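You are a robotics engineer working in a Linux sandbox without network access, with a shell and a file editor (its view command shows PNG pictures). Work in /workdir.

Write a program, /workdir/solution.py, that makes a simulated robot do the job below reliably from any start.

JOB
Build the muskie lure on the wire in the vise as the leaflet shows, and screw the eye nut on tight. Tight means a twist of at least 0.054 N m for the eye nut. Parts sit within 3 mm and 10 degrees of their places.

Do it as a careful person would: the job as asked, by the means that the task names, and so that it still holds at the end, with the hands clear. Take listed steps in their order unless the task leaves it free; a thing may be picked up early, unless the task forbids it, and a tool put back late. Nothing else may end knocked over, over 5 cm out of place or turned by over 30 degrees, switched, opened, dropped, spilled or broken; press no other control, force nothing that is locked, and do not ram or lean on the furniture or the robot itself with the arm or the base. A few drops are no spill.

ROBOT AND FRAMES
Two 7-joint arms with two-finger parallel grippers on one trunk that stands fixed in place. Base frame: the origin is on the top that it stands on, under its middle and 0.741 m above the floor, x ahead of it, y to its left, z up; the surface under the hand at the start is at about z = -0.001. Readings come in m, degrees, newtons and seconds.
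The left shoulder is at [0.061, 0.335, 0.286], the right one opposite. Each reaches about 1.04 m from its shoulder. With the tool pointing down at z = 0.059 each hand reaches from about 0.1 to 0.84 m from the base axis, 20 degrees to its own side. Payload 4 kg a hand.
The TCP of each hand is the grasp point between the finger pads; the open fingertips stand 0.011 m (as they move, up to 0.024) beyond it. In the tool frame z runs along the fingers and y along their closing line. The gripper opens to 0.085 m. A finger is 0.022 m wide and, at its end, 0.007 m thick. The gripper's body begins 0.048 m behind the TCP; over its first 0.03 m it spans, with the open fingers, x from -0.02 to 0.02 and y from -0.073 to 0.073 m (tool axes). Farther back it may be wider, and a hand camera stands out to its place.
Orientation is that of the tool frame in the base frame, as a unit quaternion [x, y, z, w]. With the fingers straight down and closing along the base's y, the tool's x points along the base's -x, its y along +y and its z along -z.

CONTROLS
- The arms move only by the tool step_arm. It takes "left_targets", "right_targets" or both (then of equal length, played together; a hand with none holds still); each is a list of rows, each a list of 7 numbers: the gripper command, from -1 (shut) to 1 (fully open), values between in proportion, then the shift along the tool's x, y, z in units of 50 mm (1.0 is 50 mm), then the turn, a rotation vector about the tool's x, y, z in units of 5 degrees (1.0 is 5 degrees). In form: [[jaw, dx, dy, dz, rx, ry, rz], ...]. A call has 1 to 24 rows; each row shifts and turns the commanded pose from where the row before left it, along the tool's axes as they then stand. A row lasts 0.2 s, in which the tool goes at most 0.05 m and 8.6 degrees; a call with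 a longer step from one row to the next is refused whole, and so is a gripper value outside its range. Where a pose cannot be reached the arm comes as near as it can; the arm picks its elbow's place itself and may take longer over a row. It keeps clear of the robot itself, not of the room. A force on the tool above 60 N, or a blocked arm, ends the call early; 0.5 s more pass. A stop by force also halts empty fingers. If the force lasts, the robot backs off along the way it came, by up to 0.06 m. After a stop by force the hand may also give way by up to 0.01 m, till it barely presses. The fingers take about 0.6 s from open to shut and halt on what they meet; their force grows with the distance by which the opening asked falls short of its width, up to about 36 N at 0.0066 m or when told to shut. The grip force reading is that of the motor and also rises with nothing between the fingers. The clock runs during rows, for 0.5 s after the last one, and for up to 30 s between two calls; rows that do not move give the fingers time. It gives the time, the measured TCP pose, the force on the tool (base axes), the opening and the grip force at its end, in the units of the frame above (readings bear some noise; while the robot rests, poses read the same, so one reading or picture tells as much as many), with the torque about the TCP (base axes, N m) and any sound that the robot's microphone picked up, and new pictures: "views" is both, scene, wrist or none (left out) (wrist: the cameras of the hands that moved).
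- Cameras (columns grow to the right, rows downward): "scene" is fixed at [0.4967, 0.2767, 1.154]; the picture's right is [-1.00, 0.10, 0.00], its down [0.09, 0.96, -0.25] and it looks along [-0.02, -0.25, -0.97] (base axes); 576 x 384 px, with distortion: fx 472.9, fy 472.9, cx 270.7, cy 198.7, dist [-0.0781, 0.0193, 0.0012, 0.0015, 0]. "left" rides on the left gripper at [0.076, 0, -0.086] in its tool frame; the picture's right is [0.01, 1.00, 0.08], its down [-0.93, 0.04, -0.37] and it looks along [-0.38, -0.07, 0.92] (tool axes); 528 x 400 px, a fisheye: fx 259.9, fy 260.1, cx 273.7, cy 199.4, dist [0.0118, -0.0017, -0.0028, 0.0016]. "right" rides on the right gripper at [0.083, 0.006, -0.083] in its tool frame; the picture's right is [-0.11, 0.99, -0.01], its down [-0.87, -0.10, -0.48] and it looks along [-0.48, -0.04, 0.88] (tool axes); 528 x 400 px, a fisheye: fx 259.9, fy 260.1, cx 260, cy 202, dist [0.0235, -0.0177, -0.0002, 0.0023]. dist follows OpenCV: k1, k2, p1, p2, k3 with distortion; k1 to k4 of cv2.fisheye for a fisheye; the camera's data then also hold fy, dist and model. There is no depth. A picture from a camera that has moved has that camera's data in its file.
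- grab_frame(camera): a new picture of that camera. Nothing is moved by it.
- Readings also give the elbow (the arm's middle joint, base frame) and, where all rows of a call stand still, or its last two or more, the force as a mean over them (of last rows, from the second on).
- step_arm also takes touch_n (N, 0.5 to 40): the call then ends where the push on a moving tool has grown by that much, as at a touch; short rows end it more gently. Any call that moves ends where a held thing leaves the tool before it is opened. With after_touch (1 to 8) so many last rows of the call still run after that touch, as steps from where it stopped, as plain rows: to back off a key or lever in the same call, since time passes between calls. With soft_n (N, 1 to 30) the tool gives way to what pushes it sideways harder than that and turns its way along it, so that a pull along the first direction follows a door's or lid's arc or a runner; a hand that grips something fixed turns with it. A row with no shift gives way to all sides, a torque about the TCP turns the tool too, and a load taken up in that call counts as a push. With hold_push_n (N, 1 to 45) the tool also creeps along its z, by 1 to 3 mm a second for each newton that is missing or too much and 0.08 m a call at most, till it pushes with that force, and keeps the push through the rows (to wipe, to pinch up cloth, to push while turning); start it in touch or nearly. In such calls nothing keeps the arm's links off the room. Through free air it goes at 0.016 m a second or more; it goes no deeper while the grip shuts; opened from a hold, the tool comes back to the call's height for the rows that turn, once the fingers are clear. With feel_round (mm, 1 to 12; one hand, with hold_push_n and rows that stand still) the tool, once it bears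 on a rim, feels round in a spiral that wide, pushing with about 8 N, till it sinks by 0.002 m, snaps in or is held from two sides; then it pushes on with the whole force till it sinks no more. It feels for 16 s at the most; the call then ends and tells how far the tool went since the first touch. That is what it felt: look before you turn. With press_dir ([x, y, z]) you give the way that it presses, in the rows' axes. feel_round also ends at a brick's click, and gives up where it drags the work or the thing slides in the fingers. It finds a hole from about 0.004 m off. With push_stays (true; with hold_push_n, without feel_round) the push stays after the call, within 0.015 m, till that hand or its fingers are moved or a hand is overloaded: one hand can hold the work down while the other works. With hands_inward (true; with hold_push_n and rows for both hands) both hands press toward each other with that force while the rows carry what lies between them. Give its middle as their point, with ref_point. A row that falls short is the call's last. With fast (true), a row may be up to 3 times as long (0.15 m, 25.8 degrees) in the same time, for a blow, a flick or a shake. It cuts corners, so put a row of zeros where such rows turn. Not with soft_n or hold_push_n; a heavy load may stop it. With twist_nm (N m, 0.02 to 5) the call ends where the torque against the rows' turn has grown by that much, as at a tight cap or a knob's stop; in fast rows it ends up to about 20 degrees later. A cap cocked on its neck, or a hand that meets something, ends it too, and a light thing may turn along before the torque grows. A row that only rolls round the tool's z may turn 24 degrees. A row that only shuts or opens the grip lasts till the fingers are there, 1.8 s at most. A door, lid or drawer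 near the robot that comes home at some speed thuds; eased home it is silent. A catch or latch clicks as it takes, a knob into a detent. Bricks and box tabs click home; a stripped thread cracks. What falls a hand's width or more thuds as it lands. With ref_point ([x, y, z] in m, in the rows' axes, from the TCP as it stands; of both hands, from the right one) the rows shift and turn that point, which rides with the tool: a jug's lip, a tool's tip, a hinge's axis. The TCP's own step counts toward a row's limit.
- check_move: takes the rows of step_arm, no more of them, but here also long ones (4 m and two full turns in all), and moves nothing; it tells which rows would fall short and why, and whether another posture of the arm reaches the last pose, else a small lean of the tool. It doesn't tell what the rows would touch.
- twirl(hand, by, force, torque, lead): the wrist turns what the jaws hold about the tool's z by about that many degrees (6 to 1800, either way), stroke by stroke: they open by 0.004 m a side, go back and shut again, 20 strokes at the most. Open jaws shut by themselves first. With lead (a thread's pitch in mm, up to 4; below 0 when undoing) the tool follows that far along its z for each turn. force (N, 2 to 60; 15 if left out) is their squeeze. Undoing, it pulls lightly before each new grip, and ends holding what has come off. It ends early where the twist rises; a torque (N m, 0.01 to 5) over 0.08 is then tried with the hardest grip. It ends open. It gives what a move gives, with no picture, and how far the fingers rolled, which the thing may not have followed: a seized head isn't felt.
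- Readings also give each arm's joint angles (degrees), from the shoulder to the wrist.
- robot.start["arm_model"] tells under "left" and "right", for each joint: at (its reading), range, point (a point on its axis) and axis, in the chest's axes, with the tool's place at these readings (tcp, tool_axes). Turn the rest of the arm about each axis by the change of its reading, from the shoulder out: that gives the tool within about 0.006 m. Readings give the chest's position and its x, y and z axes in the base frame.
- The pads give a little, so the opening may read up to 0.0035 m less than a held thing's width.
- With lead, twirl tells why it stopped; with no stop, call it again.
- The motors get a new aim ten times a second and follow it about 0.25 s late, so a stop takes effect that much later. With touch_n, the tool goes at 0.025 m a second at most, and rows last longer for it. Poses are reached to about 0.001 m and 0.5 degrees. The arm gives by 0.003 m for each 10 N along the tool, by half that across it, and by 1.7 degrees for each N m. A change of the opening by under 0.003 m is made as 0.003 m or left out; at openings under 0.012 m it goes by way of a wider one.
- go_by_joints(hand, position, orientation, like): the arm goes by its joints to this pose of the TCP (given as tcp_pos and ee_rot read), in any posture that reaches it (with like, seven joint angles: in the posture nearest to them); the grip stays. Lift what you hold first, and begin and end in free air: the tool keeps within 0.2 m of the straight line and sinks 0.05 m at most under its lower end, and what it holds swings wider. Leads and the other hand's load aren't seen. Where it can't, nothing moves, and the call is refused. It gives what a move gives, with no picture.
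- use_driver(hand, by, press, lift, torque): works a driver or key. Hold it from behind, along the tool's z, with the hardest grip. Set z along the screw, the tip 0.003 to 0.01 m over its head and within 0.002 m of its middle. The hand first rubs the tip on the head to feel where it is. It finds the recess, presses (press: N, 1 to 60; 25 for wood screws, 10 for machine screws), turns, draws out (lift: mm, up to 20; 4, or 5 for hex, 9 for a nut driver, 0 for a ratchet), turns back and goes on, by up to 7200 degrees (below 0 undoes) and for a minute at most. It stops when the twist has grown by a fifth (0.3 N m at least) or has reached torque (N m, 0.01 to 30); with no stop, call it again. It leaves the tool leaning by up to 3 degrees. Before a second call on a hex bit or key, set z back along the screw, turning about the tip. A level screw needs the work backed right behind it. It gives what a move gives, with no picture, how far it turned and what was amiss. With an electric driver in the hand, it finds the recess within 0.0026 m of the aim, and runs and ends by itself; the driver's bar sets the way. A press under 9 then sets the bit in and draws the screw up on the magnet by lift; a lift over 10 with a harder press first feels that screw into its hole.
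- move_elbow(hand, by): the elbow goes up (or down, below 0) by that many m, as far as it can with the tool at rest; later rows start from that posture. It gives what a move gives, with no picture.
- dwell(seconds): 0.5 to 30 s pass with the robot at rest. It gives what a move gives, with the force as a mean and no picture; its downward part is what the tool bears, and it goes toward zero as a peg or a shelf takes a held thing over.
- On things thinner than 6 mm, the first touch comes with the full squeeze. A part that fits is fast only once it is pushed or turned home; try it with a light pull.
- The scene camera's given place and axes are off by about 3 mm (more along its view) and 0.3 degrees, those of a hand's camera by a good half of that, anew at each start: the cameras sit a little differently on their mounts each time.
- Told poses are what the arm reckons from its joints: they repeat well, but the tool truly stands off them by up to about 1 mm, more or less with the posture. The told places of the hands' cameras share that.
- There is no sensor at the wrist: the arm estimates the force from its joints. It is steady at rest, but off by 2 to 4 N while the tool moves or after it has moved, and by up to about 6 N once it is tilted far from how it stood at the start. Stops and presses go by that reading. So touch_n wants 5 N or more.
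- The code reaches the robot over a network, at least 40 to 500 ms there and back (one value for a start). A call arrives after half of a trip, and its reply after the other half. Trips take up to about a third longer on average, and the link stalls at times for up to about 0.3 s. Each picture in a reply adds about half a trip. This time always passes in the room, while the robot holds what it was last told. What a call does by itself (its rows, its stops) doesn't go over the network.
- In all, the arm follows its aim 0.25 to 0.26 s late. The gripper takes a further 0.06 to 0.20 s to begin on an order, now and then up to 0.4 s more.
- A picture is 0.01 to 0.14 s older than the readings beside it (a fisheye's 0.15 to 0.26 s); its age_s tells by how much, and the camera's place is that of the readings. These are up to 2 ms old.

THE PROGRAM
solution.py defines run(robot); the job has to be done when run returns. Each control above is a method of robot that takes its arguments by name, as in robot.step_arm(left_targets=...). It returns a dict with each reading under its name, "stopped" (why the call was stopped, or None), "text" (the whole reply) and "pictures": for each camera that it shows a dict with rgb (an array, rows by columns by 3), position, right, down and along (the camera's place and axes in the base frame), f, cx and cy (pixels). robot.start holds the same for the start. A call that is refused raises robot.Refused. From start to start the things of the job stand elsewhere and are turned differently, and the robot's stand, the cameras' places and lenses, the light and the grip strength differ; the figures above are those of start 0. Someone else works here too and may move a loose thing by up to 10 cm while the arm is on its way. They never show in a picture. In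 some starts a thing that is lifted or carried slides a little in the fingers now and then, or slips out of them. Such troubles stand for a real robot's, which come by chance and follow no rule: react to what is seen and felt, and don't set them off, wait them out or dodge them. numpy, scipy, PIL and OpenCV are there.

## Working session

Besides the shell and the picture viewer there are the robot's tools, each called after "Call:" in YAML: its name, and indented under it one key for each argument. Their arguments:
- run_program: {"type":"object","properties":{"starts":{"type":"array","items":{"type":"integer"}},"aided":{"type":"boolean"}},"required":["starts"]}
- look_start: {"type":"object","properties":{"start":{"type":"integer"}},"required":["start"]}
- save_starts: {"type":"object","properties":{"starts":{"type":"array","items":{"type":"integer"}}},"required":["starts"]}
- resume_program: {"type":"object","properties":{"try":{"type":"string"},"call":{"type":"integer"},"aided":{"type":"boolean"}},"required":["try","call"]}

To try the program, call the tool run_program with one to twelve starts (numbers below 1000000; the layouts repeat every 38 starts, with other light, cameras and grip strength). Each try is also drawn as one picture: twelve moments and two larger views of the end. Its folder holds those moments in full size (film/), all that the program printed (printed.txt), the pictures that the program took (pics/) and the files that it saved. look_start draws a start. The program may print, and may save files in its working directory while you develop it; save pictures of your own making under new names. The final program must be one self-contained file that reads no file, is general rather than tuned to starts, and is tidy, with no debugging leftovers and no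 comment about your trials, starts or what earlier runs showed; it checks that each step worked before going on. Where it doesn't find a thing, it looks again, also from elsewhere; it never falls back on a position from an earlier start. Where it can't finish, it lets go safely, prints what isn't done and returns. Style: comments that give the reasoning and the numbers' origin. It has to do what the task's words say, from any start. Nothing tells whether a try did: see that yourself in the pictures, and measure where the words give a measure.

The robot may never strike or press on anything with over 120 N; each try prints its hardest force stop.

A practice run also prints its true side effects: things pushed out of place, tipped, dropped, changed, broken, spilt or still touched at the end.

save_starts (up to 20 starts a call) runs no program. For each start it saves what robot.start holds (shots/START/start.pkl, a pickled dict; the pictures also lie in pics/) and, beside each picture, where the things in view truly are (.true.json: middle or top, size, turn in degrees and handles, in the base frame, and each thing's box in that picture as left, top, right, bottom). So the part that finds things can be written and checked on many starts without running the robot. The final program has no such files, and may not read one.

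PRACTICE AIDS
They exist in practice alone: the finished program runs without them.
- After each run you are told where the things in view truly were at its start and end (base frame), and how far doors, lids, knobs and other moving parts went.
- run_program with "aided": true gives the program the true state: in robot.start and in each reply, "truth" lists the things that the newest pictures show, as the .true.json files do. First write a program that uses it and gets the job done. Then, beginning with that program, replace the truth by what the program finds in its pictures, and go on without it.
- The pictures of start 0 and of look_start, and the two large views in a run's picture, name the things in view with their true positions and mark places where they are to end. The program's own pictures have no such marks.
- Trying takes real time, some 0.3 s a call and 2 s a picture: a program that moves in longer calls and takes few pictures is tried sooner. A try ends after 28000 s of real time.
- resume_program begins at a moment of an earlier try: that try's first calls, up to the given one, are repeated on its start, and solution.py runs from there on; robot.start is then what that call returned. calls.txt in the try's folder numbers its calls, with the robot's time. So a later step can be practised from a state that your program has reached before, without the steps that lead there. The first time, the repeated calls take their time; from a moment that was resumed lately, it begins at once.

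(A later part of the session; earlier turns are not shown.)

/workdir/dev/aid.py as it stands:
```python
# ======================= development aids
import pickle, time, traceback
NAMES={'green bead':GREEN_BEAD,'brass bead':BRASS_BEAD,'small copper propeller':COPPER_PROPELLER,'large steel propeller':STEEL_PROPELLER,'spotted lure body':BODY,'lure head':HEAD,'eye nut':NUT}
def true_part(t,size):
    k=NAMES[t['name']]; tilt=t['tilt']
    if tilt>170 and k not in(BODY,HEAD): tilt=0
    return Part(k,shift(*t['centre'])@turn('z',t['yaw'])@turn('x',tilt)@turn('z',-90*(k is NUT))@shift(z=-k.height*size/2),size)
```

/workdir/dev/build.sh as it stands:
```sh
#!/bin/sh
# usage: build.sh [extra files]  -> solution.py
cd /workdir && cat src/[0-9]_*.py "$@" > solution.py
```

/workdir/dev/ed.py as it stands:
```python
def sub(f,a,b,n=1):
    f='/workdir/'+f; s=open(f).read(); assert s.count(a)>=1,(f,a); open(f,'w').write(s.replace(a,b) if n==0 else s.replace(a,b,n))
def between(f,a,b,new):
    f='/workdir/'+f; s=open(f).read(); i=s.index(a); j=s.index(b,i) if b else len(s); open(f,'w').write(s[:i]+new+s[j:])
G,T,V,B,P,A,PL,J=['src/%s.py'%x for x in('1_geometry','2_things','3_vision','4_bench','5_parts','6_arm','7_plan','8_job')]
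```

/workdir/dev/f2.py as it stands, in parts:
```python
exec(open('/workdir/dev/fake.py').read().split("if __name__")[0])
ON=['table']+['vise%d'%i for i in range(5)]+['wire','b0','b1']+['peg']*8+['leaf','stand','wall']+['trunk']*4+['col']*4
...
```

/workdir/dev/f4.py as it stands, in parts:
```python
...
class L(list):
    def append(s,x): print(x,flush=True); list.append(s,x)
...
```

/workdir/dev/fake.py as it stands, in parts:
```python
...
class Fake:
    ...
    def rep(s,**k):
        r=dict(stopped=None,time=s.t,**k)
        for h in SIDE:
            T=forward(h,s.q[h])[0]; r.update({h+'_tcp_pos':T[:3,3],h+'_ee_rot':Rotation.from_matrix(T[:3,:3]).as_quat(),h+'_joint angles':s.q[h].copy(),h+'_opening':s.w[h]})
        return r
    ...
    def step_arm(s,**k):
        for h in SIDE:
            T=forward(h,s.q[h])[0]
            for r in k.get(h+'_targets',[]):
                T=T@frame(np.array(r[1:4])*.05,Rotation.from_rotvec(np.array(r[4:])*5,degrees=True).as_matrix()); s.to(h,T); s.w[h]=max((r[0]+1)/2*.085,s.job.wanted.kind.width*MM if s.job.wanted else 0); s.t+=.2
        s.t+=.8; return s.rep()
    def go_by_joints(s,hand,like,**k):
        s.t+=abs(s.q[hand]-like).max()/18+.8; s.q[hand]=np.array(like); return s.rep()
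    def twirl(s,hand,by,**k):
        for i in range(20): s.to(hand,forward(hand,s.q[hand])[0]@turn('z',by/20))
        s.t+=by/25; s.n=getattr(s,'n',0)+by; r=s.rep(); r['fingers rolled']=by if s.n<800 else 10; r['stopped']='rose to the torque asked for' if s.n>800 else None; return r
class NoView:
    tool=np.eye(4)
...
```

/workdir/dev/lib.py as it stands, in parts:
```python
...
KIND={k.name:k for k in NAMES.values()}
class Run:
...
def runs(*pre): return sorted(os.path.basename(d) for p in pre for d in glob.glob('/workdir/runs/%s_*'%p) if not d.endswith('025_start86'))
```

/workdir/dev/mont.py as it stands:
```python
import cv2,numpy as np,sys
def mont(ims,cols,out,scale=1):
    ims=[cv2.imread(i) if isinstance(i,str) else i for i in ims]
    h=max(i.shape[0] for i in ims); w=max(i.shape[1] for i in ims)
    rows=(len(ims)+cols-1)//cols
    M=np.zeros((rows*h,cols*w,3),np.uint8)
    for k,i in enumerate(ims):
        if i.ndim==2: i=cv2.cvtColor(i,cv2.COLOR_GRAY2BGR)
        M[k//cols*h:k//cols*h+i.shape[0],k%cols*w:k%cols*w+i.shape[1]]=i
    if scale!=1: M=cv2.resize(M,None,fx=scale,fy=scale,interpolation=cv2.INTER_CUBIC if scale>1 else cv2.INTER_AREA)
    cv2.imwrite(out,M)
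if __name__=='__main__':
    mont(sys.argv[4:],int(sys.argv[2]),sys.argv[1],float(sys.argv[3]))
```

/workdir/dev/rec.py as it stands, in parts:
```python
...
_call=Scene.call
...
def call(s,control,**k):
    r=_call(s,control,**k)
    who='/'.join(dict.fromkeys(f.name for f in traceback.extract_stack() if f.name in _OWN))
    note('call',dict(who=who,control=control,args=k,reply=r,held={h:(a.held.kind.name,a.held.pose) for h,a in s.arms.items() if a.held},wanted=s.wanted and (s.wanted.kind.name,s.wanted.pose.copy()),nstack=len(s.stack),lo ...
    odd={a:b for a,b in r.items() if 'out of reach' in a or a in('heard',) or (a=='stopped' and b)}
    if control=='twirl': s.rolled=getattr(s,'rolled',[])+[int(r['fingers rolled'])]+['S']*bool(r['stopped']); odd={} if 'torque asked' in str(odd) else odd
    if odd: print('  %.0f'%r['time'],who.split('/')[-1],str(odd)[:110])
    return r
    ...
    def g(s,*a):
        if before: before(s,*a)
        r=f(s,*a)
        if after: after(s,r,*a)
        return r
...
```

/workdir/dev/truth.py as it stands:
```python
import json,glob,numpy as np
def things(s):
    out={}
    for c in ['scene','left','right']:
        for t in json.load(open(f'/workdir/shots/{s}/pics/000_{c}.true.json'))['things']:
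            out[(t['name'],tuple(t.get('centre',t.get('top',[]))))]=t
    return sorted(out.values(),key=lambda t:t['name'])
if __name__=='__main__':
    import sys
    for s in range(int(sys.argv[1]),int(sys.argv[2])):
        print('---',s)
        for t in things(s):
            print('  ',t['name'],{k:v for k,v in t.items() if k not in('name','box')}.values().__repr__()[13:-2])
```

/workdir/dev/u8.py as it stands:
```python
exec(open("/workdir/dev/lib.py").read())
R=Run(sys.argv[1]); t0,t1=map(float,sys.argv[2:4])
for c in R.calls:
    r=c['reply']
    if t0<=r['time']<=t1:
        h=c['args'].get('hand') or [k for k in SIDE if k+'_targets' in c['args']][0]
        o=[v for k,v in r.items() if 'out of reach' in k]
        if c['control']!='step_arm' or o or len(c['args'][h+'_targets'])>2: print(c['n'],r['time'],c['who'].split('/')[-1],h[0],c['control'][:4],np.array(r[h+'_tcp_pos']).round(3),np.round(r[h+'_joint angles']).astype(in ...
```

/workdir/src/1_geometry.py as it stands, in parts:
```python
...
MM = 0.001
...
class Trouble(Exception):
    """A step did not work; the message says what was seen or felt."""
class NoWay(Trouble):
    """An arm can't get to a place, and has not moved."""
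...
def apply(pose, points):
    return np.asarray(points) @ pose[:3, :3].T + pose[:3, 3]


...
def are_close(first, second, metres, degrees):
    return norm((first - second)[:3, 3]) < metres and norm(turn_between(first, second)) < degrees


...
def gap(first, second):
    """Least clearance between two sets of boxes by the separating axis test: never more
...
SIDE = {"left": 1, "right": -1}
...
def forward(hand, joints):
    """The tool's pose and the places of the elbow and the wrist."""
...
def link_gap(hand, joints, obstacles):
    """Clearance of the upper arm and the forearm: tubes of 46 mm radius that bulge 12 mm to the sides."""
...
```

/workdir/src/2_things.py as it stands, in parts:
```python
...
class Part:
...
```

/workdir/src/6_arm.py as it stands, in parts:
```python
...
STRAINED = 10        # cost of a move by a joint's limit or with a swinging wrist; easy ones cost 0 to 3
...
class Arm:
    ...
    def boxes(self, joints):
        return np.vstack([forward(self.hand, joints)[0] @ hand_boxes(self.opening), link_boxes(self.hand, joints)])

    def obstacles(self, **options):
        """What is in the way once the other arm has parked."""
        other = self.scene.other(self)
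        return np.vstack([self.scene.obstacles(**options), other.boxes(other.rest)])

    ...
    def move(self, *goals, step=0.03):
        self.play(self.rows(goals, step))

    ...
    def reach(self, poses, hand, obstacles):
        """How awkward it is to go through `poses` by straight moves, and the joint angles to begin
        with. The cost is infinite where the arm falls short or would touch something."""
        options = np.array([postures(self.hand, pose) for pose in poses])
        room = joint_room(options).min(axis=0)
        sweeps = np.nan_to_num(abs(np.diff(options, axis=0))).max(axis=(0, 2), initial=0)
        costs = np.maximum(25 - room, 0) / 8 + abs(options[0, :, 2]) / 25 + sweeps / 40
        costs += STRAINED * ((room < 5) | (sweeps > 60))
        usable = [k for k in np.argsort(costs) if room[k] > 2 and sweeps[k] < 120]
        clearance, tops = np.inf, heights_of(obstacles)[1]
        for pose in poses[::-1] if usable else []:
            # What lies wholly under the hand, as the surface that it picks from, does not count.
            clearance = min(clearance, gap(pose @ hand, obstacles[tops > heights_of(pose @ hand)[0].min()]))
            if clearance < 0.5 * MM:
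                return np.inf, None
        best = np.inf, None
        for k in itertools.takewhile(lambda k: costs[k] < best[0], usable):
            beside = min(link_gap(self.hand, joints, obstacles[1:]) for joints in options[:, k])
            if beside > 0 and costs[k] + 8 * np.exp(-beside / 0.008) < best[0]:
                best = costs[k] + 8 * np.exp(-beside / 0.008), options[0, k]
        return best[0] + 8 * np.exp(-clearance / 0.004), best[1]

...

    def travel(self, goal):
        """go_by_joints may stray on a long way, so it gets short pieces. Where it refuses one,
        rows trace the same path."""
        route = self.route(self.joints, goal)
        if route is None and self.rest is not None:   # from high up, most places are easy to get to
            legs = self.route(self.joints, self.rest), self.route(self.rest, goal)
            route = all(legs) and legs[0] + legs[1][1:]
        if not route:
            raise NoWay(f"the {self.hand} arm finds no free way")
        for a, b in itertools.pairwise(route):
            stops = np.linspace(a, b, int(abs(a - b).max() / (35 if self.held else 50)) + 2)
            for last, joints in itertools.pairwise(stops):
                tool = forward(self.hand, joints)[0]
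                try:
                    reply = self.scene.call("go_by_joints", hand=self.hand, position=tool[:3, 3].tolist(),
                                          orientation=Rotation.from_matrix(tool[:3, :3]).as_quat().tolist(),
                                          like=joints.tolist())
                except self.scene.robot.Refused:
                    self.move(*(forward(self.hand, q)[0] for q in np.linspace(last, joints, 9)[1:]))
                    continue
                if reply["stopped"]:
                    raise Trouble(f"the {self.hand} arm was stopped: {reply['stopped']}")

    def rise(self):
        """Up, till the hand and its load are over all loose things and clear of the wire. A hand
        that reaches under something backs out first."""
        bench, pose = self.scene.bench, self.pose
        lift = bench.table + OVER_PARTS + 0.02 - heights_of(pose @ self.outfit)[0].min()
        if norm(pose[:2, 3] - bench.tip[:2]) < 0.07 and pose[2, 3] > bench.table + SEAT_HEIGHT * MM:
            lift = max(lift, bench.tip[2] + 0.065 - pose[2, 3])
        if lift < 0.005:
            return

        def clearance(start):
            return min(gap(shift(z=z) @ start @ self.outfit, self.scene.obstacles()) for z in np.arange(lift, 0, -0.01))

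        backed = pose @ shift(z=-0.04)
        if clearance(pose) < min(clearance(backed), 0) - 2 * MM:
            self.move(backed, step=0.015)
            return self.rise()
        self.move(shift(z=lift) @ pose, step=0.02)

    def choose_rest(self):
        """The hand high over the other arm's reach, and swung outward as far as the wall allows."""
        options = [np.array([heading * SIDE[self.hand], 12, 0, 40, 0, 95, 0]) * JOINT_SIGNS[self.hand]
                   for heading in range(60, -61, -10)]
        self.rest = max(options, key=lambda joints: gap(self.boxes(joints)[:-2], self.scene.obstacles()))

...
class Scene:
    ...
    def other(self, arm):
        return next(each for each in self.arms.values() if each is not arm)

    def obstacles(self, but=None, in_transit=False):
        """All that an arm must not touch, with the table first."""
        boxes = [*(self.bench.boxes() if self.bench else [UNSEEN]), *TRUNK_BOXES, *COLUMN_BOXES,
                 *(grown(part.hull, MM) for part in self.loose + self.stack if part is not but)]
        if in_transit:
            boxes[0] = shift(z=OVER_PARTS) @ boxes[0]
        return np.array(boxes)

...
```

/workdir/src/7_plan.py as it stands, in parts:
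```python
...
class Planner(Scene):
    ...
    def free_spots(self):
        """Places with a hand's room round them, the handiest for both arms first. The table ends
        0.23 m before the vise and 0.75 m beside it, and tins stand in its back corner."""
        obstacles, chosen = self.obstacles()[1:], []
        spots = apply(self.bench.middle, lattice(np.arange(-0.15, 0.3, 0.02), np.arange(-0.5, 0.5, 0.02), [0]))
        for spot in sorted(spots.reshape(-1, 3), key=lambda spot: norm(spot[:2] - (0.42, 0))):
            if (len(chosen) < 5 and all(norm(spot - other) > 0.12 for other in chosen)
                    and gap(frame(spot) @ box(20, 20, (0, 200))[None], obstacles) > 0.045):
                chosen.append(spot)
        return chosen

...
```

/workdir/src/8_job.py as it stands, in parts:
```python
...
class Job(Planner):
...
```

```bash
cd /workdir/dev && sed -n 352,360p ../runs/032_start151/calls.txt | cut -c1-250; grep -h -i "refus" ../runs/0*/printed.txt | cut -c1-300 | sort | uniq -c | sort -rn | head -8; python3 - <<'EOF'
exec(open("/workdir/dev/lib.py").read())
n=0;dev=[]
for name in runs('025','031','032'):
    R=Run(name)
    for i,c in enumerate(R.calls):
        r=c['reply']; h=c['args'].get('hand') or [k for k in SIDE if k+'_targets' in c['args']][0]
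        if c['control']=='go_by_joints':
            n+=1; d=abs(np.array(r[h+'_joint angles'])-c['args']['like']); dev.append(d.max())
            if d.max()>25: print('dev',name,r['time'],np.round(r[h+'_joint angles']),np.round(c['args']['like']))
        elif c['control']=='step_arm' and len(c['args'][h+'_targets'])>=8 and abs(np.array(c['args'][h+'_targets'])[:,4:]).sum()>3 and i:
            print(name,c['n'],r['time'],c['who'].split('/')[-1],np.round(R.calls[i-1]['reply'][h+'_joint angles']),np.round(r[h+'_joint angles']))
print(n,np.percentile(dev,[50,90,99]))
EOF
```

```text
352 608.9 s step_arm
353 611.4 s step_arm
354 628.6 s go_by_joints
355 631.4 s step_arm
356 634.3 s step_arm
357 635.4 s step_arm
358 636.4 s step_arm
359 637.4 s step_arm
360 638.3 s step_arm
      2 Refused: it found no way there; nothing moved
025_start80 233 547.5 set_down [  35.   24.    0.  118. -112.  -21. -100.] [ 26.  22.   5. 120. -82.   8. -71.]
025_start84 49 144.4 go [-35.  19.   4.  49.  31.  52.  -6.] [-11.  25.   5.  58.  61.  10. -10.]
dev 025_start85 68.1 [  33.   -0.  -26.  117.   10.   75. -143.] [  60.   -1.    0.  118.   10.   75. -144.]
031_start131 258 553.4 go [34.  8.  3. 31. 48. 43. -8.] [35. 14.  8. 39. 68.  6. -8.]
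031_start131 343 708.8 go [27. -2. -1. 41. 37. 53. -7.] [ 29.   4.  -3.  59.  66.  19. -12.]
dev 031_start133 109.3 [-14.   0. -31. 117. -16.  67. 110.] [ 17.  -0.   0. 118. -16.  67. 110.]
dev 031_start133 265.3 [-13.   0. -30. 118. -16.  66. 110.] [ 17.  -0.   0. 118. -16.  67. 110.]
031_start137 130 311.4 hover [ 41.  41.   4.  65. -86. -10.  58.] [ 47.  38.  10.  62. -66.  16.  60.]
032_start140 54 182.4 go [-29.   2.  -4.  52.  49.  48.  -8.] [-12.   7. -11.  63.  78.  10. -16.]
032_start140 254 672.5 set_down [ 71.  70.  -6.  68. -20.  94. 157.] [ 62.  58.  -7.  62. -37.  78. 148.]
032_start140 255 674.1 set_down [ 62.  58.  -7.  62. -37.  78. 148.] [ 62.  58.  -7.  62. -36.  78. 148.]
032_start140 817 1933.9 go [-54.  13.   2.  53.  31.  55.   8.] [-48.  14.   5.  66.  58.  13.  20.]
032_start143 53 168.1 go [-30.   5.   2.  56.  54.  54.  -5.] [-21.   8.  -1.  68.  72.  14. -18.]
032_start143 669 1617.3 go [-40.   0.  -4.  54.  38.  40.  -4.] [  0.  -2. -14.  69.  56.   0. -10.]
032_start143 708 1729.8 go [-63.  -9.   6.  50.  10.  59. -22.] [-53.  -8.  -6.  67.  22.  19. -10.]
032_start143 893 2270.8 go [-4. -2. -9. 27. 11. 52.  6.] [  1.   4. -12.  46.  45.   9. -13.]
032_start143 937 2415.4 go [-19.   5.  -2. 114.  77. -69.  15.] [  -8.    6.  -16.  127.   85. -107.   15.]
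032_start143 1113 2947.2 go [-50.  -4.  -6.  43.  39.  59.  16.] [-27.   3. -23.  55.  61.  12. -10.]
032_start143 1164 3093.5 go [-7. -4.  1. 56. 45. 38. -3.] [-1.  9. -6. 55. 72. -9.  1.]
032_start143 1249 3341.4 go [-20.   3. -12.  30.  14.  38. -12.] [-27.  10. -25.  44.  43.  -7. -11.]
032_start146 222 456.8 go [-44.  -7.   1.  33.  30.  68.  10.] [-32.   0. -16.  62.  59.  23.  -4.]
032_start146 629 1234.1 retire [-33.  42.   0. 131. 134. -79.  -4.] [-34.  32.   8. 107. 100. -43.  -1.]
032_start150 427 762.4 hover [-14.  32.  16.  96.  83. -19. -15.] [-18.  26.   4.  96.  57.  18. -23.]
dev 032_start150 1322.0 [  16.    1.  -27.  108.   49.   80. -141.] [  45.   -0.    2.  109.   49.   80. -140.]
dev 032_start150 1325.9 [  34.    1.  -44.  122.   61.   70. -153.] [  85.   -1.    6.  123.   61.   70. -154.]
dev 032_start150 1330.7 [  53.    1.  -62.  135.   75.   60. -167.] [ 126.   -1.   10.  137.   73.   60. -167.]
032_start151 313 546.9 hover [  9.  34.   4.  93. 112. -26. -67.] [ 15.  31.   2.  91.  86.  -1. -63.]
032_start151 314 549.6 hover [ 15.  31.   2.  91.  86.  -1. -63.] [ 14.  30. -14.  88.  61.  28. -57.]
032_start151 355 631.4 set_down [  24.   59.   -1.   51.  -64.   26. -110.] [  53.   51.   26.   71.  -78.    7. -137.]
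032_start151 356 634.3 set_down [  53.   51.   26.   71.  -78.    7. -137.] [  88.   78.   97.   85.  -90.   56. -175.]
032_start151 357 635.4 set_down [  88.   78.   97.   85.  -90.   56. -175.] [  89.   78.   96.   87.  -90.   55. -175.]
8170 [ 1.4177  4.     13.3124]
```

```bash
cd /workdir/dev && python3 u8.py 032_start150 1230 1400; python3 - <<'EOF'
exec(open("/workdir/dev/lib.py").read())
R=Run('032_start150'); c=[c for c in R.calls if 'retire' not in c['who']][-1]
class Rb: start=c['reply']
j=Job(Rb); j.bench=R.bench; j.stack=[Part(KIND[a],T,R.bench.size) for a,T in c['stack']]
for a in j.arms.values(): a.choose_rest(); print(a.hand,a.joints,a.rest)
a=j.arms['left']; o=j.other(a); O=np.vstack([j.obstacles(in_transit=True),o.boxes(o.joints)])
ON=['table']+['vise%d'%i for i in range(6)]+['wire','b0','b1']+['peg']*8+['leaf','stand','wall']+['trunk']*7+['col']*4
for q in np.linspace(a.joints,a.rest,12):
    H=forward('left',q)[0]@a.outfit; g=[gap(H,O[k:k+1]) for k in range(len(O))]; k=int(np.argmin(g)); print(q.round(),round(g[k],3),ON[k] if k<len(ON) else k-len(O),round(link_gap('left',q,O[1:]),3))
EOF
```

```text
606 1231.6 stroke l twir [0.216 0.15  0.229] [  13   -4  -33  125   -3   58 -174] [] 
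609 1235.8 go l go_b [0.209 0.149 0.286] [  14  -11  -27  119   -8   69 -156] [  14  -11  -27  119   -8   69 -156] 
610 1237.9 go l go_b [0.25  0.136 0.302] [  13  -10  -17  118  -15   66 -132] [  11  -11  -19  118  -15   66 -132] 
611 1240.6 go l go_b [0.283 0.166 0.27 ] [ 12  -3  -8 118 -16  64 -97] [ 11  -3  -9 118 -16  64 -97] 
612 1243.2 go l go_b [0.307 0.203 0.233] [  7   4  -4 119 -16  62 -63] [ 11   4   0 119 -16  62 -63] 
614 1247.3 go l go_b [0.314 0.147 0.233] [ 28  15  -1 105  -7  73 -26] [ 29  15   0 105  -8  73 -26] 
616 1251.9 go l go_b [0.587 0.26  0.197] [ 16  23  -1 106  30  31 -23] [ 15  23  -1 106  31  31 -23] 
617 1254.9 go l go_b [0.7   0.238 0.197] [  2  31  -1 107  66 -10 -18] [  3  31  -1 107  68 -11 -20] 
618 1257.9 go l go_b [0.574 0.174 0.152] [-10  40  -1 108 106 -52 -18] [-10  39   0 108 106 -52 -17] 
619 1260.9 go l go_b [0.316 0.234 0.202] [-22  48   0 109 143 -94 -14] [-22  48   0 109 143 -94 -14] 
621 1295.6 go l go_b [0.702 0.472 0.223] [-31  39   1  92 107 -48 -11] [-32  39   0  92 108 -47 -11] 
622 1299.1 go l go_b [0.672 0.866 0.497] [-40  30   1  74  73   0  -9] [-41  30   0  74  72   1  -7] 
623 1302.3 go l go_b [0.402 0.955 0.605] [-51  21  -1  57  36  48  -4] [-51  21   0  57  36  48  -4] 
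624 1305.6 go l go_b [0.313 0.766 0.632] [-61  12  -2  40   1  95   0] [-60  12   0  40   0  95   0] 
625 1308.2 go l go_b [0.25  0.736 0.586] [-65   8  -3  49   3  99 -33] [-66   9  -4  49   4 100 -34] 
626 1310.8 go l go_b [0.19  0.694 0.548] [-64   5   2  58   6 104 -66] [-71   5  -7  58   7 104 -67] 
627 1313.4 go l go_b [0.135 0.642 0.518] [ -70    2   -3   66   11  109 -100] [ -77    2  -11   66   11  109 -101] 
628 1315.8 go l go_b [0.268 0.59  0.467] [ -49    2  -19   80   24  100 -114] [ -36    1   -6   81   24   99 -114] 
629 1319.0 go l go_b [0.375 0.476 0.429] [  -3    1   -9   94   36   90 -127] [   4    1   -2   95   36   90 -127] 
630 1322.0 go l go_b [0.424 0.303 0.397] [  16    1  -27  108   49   80 -141] [  45    0    2  109   49   80 -140] 
631 1325.9 go l go_b [0.36  0.105 0.363] [  34    1  -44  122   61   70 -153] [  85   -1    6  123   61   70 -154] 
632 1330.7 go l go_b [ 0.177 -0.019  0.318] [  53    1  -62  135   75   60 -167] [ 126   -1   10  137   73   60 -167] 
633 1336.3 go l go_b [0.061 0.147 0.189] [ 159   33   19  130   26   71 -160] [ 161   33   20  130   26   70 -159] 
635 1347.4 retire l go_b [0.259 0.118 0.506] [ 146    5   34  132   72  110 -167] [ 150    5   39  132   72  109 -167] 
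636 1350.0 retire l go_b [0.338 0.195 0.346] [ 114    2   37  127   54   81 -135] [ 110    2   32  127   54   81 -135] 
637 1353.0 retire l go_b [0.39  0.212 0.274] [  75   -1   31  122   36   54 -103] [  69   -1   25  122   36   54 -103] 
638 1356.1 retire l go_b [0.527 0.285 0.344] [ 31  -3  20 117  18  26 -70] [ 29  -3  18 117  18  26 -71] 
639 1358.7 retire l go_b [0.573 0.55  0.534] [-12  -6  11 112  11  -1 -49] [-12  -6  11 112   0  -1 -38] 
640 1362.0 retire l go_b [0.497 0.713 0.582] [-35   3   7  76   0  47 -19] [-36   3   6  76   0  47 -19] 
641 1365.3 retire l go_b [0.313 0.766 0.631] [-58  12   4  40  -2  95   1] [-60  12   0  40   0  95   0] 
left [ 159.3   32.7   18.9  129.8   26.4   70.8 -159.5] [-60  12   0  40   0  95   0]
right [-58.5  12.1   2.3  39.9  -0.7  95.1   0.4] [-60  12   0  40   0  95   0]
[ 159.   33.   19.  130.   26.   71. -160.] 0.05 table 0.037
[ 139.   31.   17.  122.   24.   73. -145.] -0.011 trunk -0.018
[ 119.   29.   15.  113.   22.   75. -130.] -0.057 trunk -0.046
[  99.   27.   14.  105.   19.   77. -116.] 0.032 -19 0.033
[  80.   25.   12.   97.   17.   80. -102.] 0.05 table 0.044
[ 60.  23.  10.  89.  14.  82. -87.] 0.05 table 0.044
[ 40.  21.   9.  81.  12.  84. -72.] 0.05 table 0.047
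[ 20.  20.   7.  73.  10.  86. -58.] 0.05 table 0.049
[ -0.  18.   5.  64.   7.  88. -44.] 0.05 table 0.05
[-20.  16.   3.  56.   5.  91. -29.] 0.05 table 0.052
[-40.  14.   2.  48.   2.  93. -14.] 0.05 table 0.053
[-60.  12.   0.  40.   0.  95.   0.] 0.05 table 0.246
```

```bash
cd /workdir/dev && python3 - <<'EOF'
from ed import *
between(A,'    def travel(self, goal)','    def rise','''    def swing_to(self, joints):
        """Tells whether the robot took the move."""
        tool = forward(self.hand, joints)[0]
        try:
            reply = self.scene.call("go_by_joints", hand=self.hand, position=tool[:3, 3].tolist(), like=joints.tolist(),
                                    orientation=Rotation.from_matrix(tool[:3, :3]).as_quat().tolist())
        except self.scene.robot.Refused:
            return False
        if reply["stopped"]:
            raise Trouble(f"the {self.hand} arm was stopped: {reply['stopped']}")
        return True

    def travel(self, goal):
        """go_by_joints may stray on a long way, so it gets short pieces. It refuses some that end with
        a straight wrist; they are made longer, or else rows trace the same path."""
        route = self.route(self.joints, goal)
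        if route is None and self.rest is not None:   # from high up, most places are easy to get to
            legs = self.route(self.joints, self.rest), self.route(self.rest, goal)
            route = all(legs) and legs[0] + legs[1][1:]
        if not route:
            raise NoWay(f"the {self.hand} arm finds no free way")
        stops = [joints for a, b in itertools.pairwise(route)
                 for joints in np.linspace(a, b, int(abs(a - b).max() / 50) + 2)[1:]]
        for joints, following in itertools.pairwise([*stops, goal]):
            if not (self.swing_to(joints) or self.swing_to((joints + following) / 2)):
                self.move(*(forward(self.hand, q)[0] for q in np.linspace(self.joints, joints, 9)[1:]))
        if not are_close(self.pose, forward(self.hand, goal)[0], 0.01, 5):
            raise Trouble(f"the {self.hand} arm falls short of its place")

''')
sub(A,'''        costs += STRAINED * ((room < 5) | (sweeps > 60))
''','''        costs += STRAINED * ((room < 5) | (sweeps > 60))
        costs += np.maximum(abs(options[0, :, 0]) - 100, 0) / 10   # behind the shoulders, the trunk is in the way
''')
sub(PL,'np.arange(-0.15, 0.3, 0.02)','np.arange(-0.11, 0.3, 0.02)')
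sub('dev/rec.py','''    r=_call(s,control,**k)
''','''    try: r=_call(s,control,**k)
    except s.robot.Refused as e: print('  %.0f refused'%s.readings['time'],str(e)[:60],np.round(k.get('like',[])).astype(int)); raise
''')
sub('dev/fake.py','''s.q[hand]=np.array(like); return s.rep()''','''s.q[hand]=np.array(like)
        if s.job.arms[hand].held:
            p=apply(inv(s.job.bench.middle),forward(hand,s.q[hand])[0][:3,3])
            if p[2]>.36 or p[0]<-.17 or p[0]>.33: s.job.out[-1]+='^'
        return s.rep()''')
sub('dev/fake.py','s.job.wanted.kind.width*MM if','s.job.wanted.width if')
EOF
(python3 fake.py 29 32 15 22 36 37 34 26 6 11 4 13 > /tmp/fake.txt 2>&1 &) ; sleep 420; cat /tmp/fake.txt
```

```text
29 | gre:L57(5) cop:L-44k15(10) S-44 bra:L53(9) spo:R0(3)f50 bra:R25(3) red:R0(2) ste:R25(3) S0 eye:R0k60[p1 -3.5 11](16)> eye:R44(3) S-44 S0 v4 T653 cpu61 
32 cop:R-9k37[p0 -2.5 2.5](13)> | gre:L0(1)> gre:L57(3) cop:L61(7) S-44 bra:L53(5) spo:L44(4) bra:R25(3) red:R25(3) ste:L-12(4) S0 eye:L57(7) S-44 S0 v4 T657 cpu41 
15 | gre:L44(6)f50 cop:L53k45(16)> cop:L44(5) S44 bra:L53(4) spo:L-44(3) bra:L25(2) red:L35(2) ste:L25(2) S0 eye:L12(1)> eye:L44(4) S-44 S0 v4 T652 cpu54 
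22 eye:L0k15[p0 3.5 11](6)> | gre:L-44(7) cop:R0(1)> cop:L44(5)f50 S53 bra:L44(4) spo:L44(4) bra:L25(2) red:R35(2) ste:L12(3) S0 eye:R44k3(5) S-44 S0 v4 T644 cpu51 
36 | gre:R-44(7) cop:L44(8) S-25 bra:R44(4) spo:L-44(4) bra:R25(3) red:R-25(2)> red:L35(7) ste:R0(4) S0 eye:L44(6) S-44 S-35 v4 T690 cpu46 
37 | gre:R57(3) cop:L35(10)f50 S-44 bra:L57(4) spo:R-44(3) bra:R25(3) red:L0(3) ste:L25(4) S0 eye:L53k15(6)> eye:R35k3(4) S-44 S0 v4 T648 cpu37 
34 | gre:L57(4) cop:R-25k45(13)> cop:L53(7) S53 bra:R61(7) spo:R0(3)f50 bra:L25(2) red:R0(3) ste:R25(2) S0 eye:L35(4) S-44 S53 v4 T661 cpu53 
26 | gre:L44(5)f50 cop:R12(1)> cop:L-44(8) S-35 bra:L44(4) spo:L44(4) bra:R57(10)>^^^^^^ bra:L25(3) red:R25(2) ste:R12(3) S0 eye:R25(7) S-44 S0 v4 T688 cpu69 
6 | gre:R-44(5) cop:R53k60(24)> cop:L57(6) S53 bra:R44(4) spo:L44(3) bra:L57(5) red:R44(5) ste:L12(4) S0 eye:R25(8) S-44 S53 v4 T630 cpu32 
11 cop:L61(6)> bra:L-9k12[p1 -2.5 2.5](19)> eye:R53[p1 11 11](6)> | gre:L44(4)f50 cop:L53(6) S44 bra:L44(4) spo:L53(3) bra:L25(3) red:L35(3) ste:L25(2) S0 eye:R35(5) S-44 S0 v4 T686 cpu47 [('short', 'left', ['pick'], array([ 12.,  70.,   1.,  12., -15., 104., -15.]))]
4 cop:R-35k60(18)> red:L-12(2)> | gre:R61(4) cop:R0(1)> cop:L35(8) S-35 bra:L44(5) spo:L0(4) bra:L12(4) red:R25(2) ste:L12(4) S0 eye:L57(5) S-44 S0 v4 T691 cpu51 
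13 | gre:R57(4) cop:L-35k30(14)> cop:L44(6) S-44 bra:L53(4) spo:R-44(3) bra:L25(3) red:L-44(8) ste:L25(2) S0 eye:R0(1)> eye:R44(4) S-44 S0 v4 T661 cpu62 
```

```bash
cd /workdir && dev/build.sh dev/aid.py dev/rec.py && python3 -c "import ast;ast.parse(open('solution.py').read())"; cat dev/state.py
```

```text
# usage: state.py RUN CALL -> dev/st.py with restore(job)
exec(open("/workdir/dev/lib.py").read())
R=Run(sys.argv[1]); c=dict(R.calls[int(sys.argv[2])-1]); c.pop('reply'); print(c['who'])
if 'loose' not in c:
    c['loose']=[c['wanted']]; c['stack']=[]; z=R.bench.table+.043*R.bench.size; c['tip']={h:t+.002*UP for h,t in R.info['tip'].items()}; c['jaw']={h:-1. if h in c['held'] else 0. for h in SIDE}
    for k in LURE[:c['nstack']]: c['stack'].append((k.name,frame((*R.bench.vise[:2,3],z),R.bench.vise[:3,:3]))); z+=k.height*R.bench.size
cam={h:R.err[h]@inv(R.view(R.start,h).tool)@R.view(R.start,h).told for h in SIDE}
def enc(x):
    if isinstance(x,np.ndarray): return 'np.array(%r)'%x.tolist()
    if isinstance(x,dict): return '{'+','.join('%r:%s'%(k,enc(v)) for k,v in x.items())+'}'
    if isinstance(x,(list,tuple)): return '['+','.join(map(enc,x))+']'
    return repr(x.item() if isinstance(x,np.generic) else x)
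c.pop('args')
open('/workdir/dev/st.py','w').write('''ST=%s
def restore(j):
    b,err,cam,c=ST; K={k.name:k for k in LURE+[NUT]}; j.bench=Bench.__new__(Bench); j.bench.__dict__=b
    j.loose=[Part(K[n],p) for n,p in c['loose']]; j.stack=[Part(K[n],p) for n,p in c['stack']]
    for h,a in j.arms.items():
        a.mount_error,a.camera,a.tip,a.jaw=err[h],cam[h],c['tip'][h],c['jaw'][h]; a.choose_rest()
        if h in c['held']: a.held=Part(K[c['held'][h][0]],c['held'][h][1])
    note('start',j.robot.start); note('bench',dict(bench=b,err=err,tip=c['tip']))
    return j
'''%enc([R.bench.__dict__,R.err,cam,c]))
```

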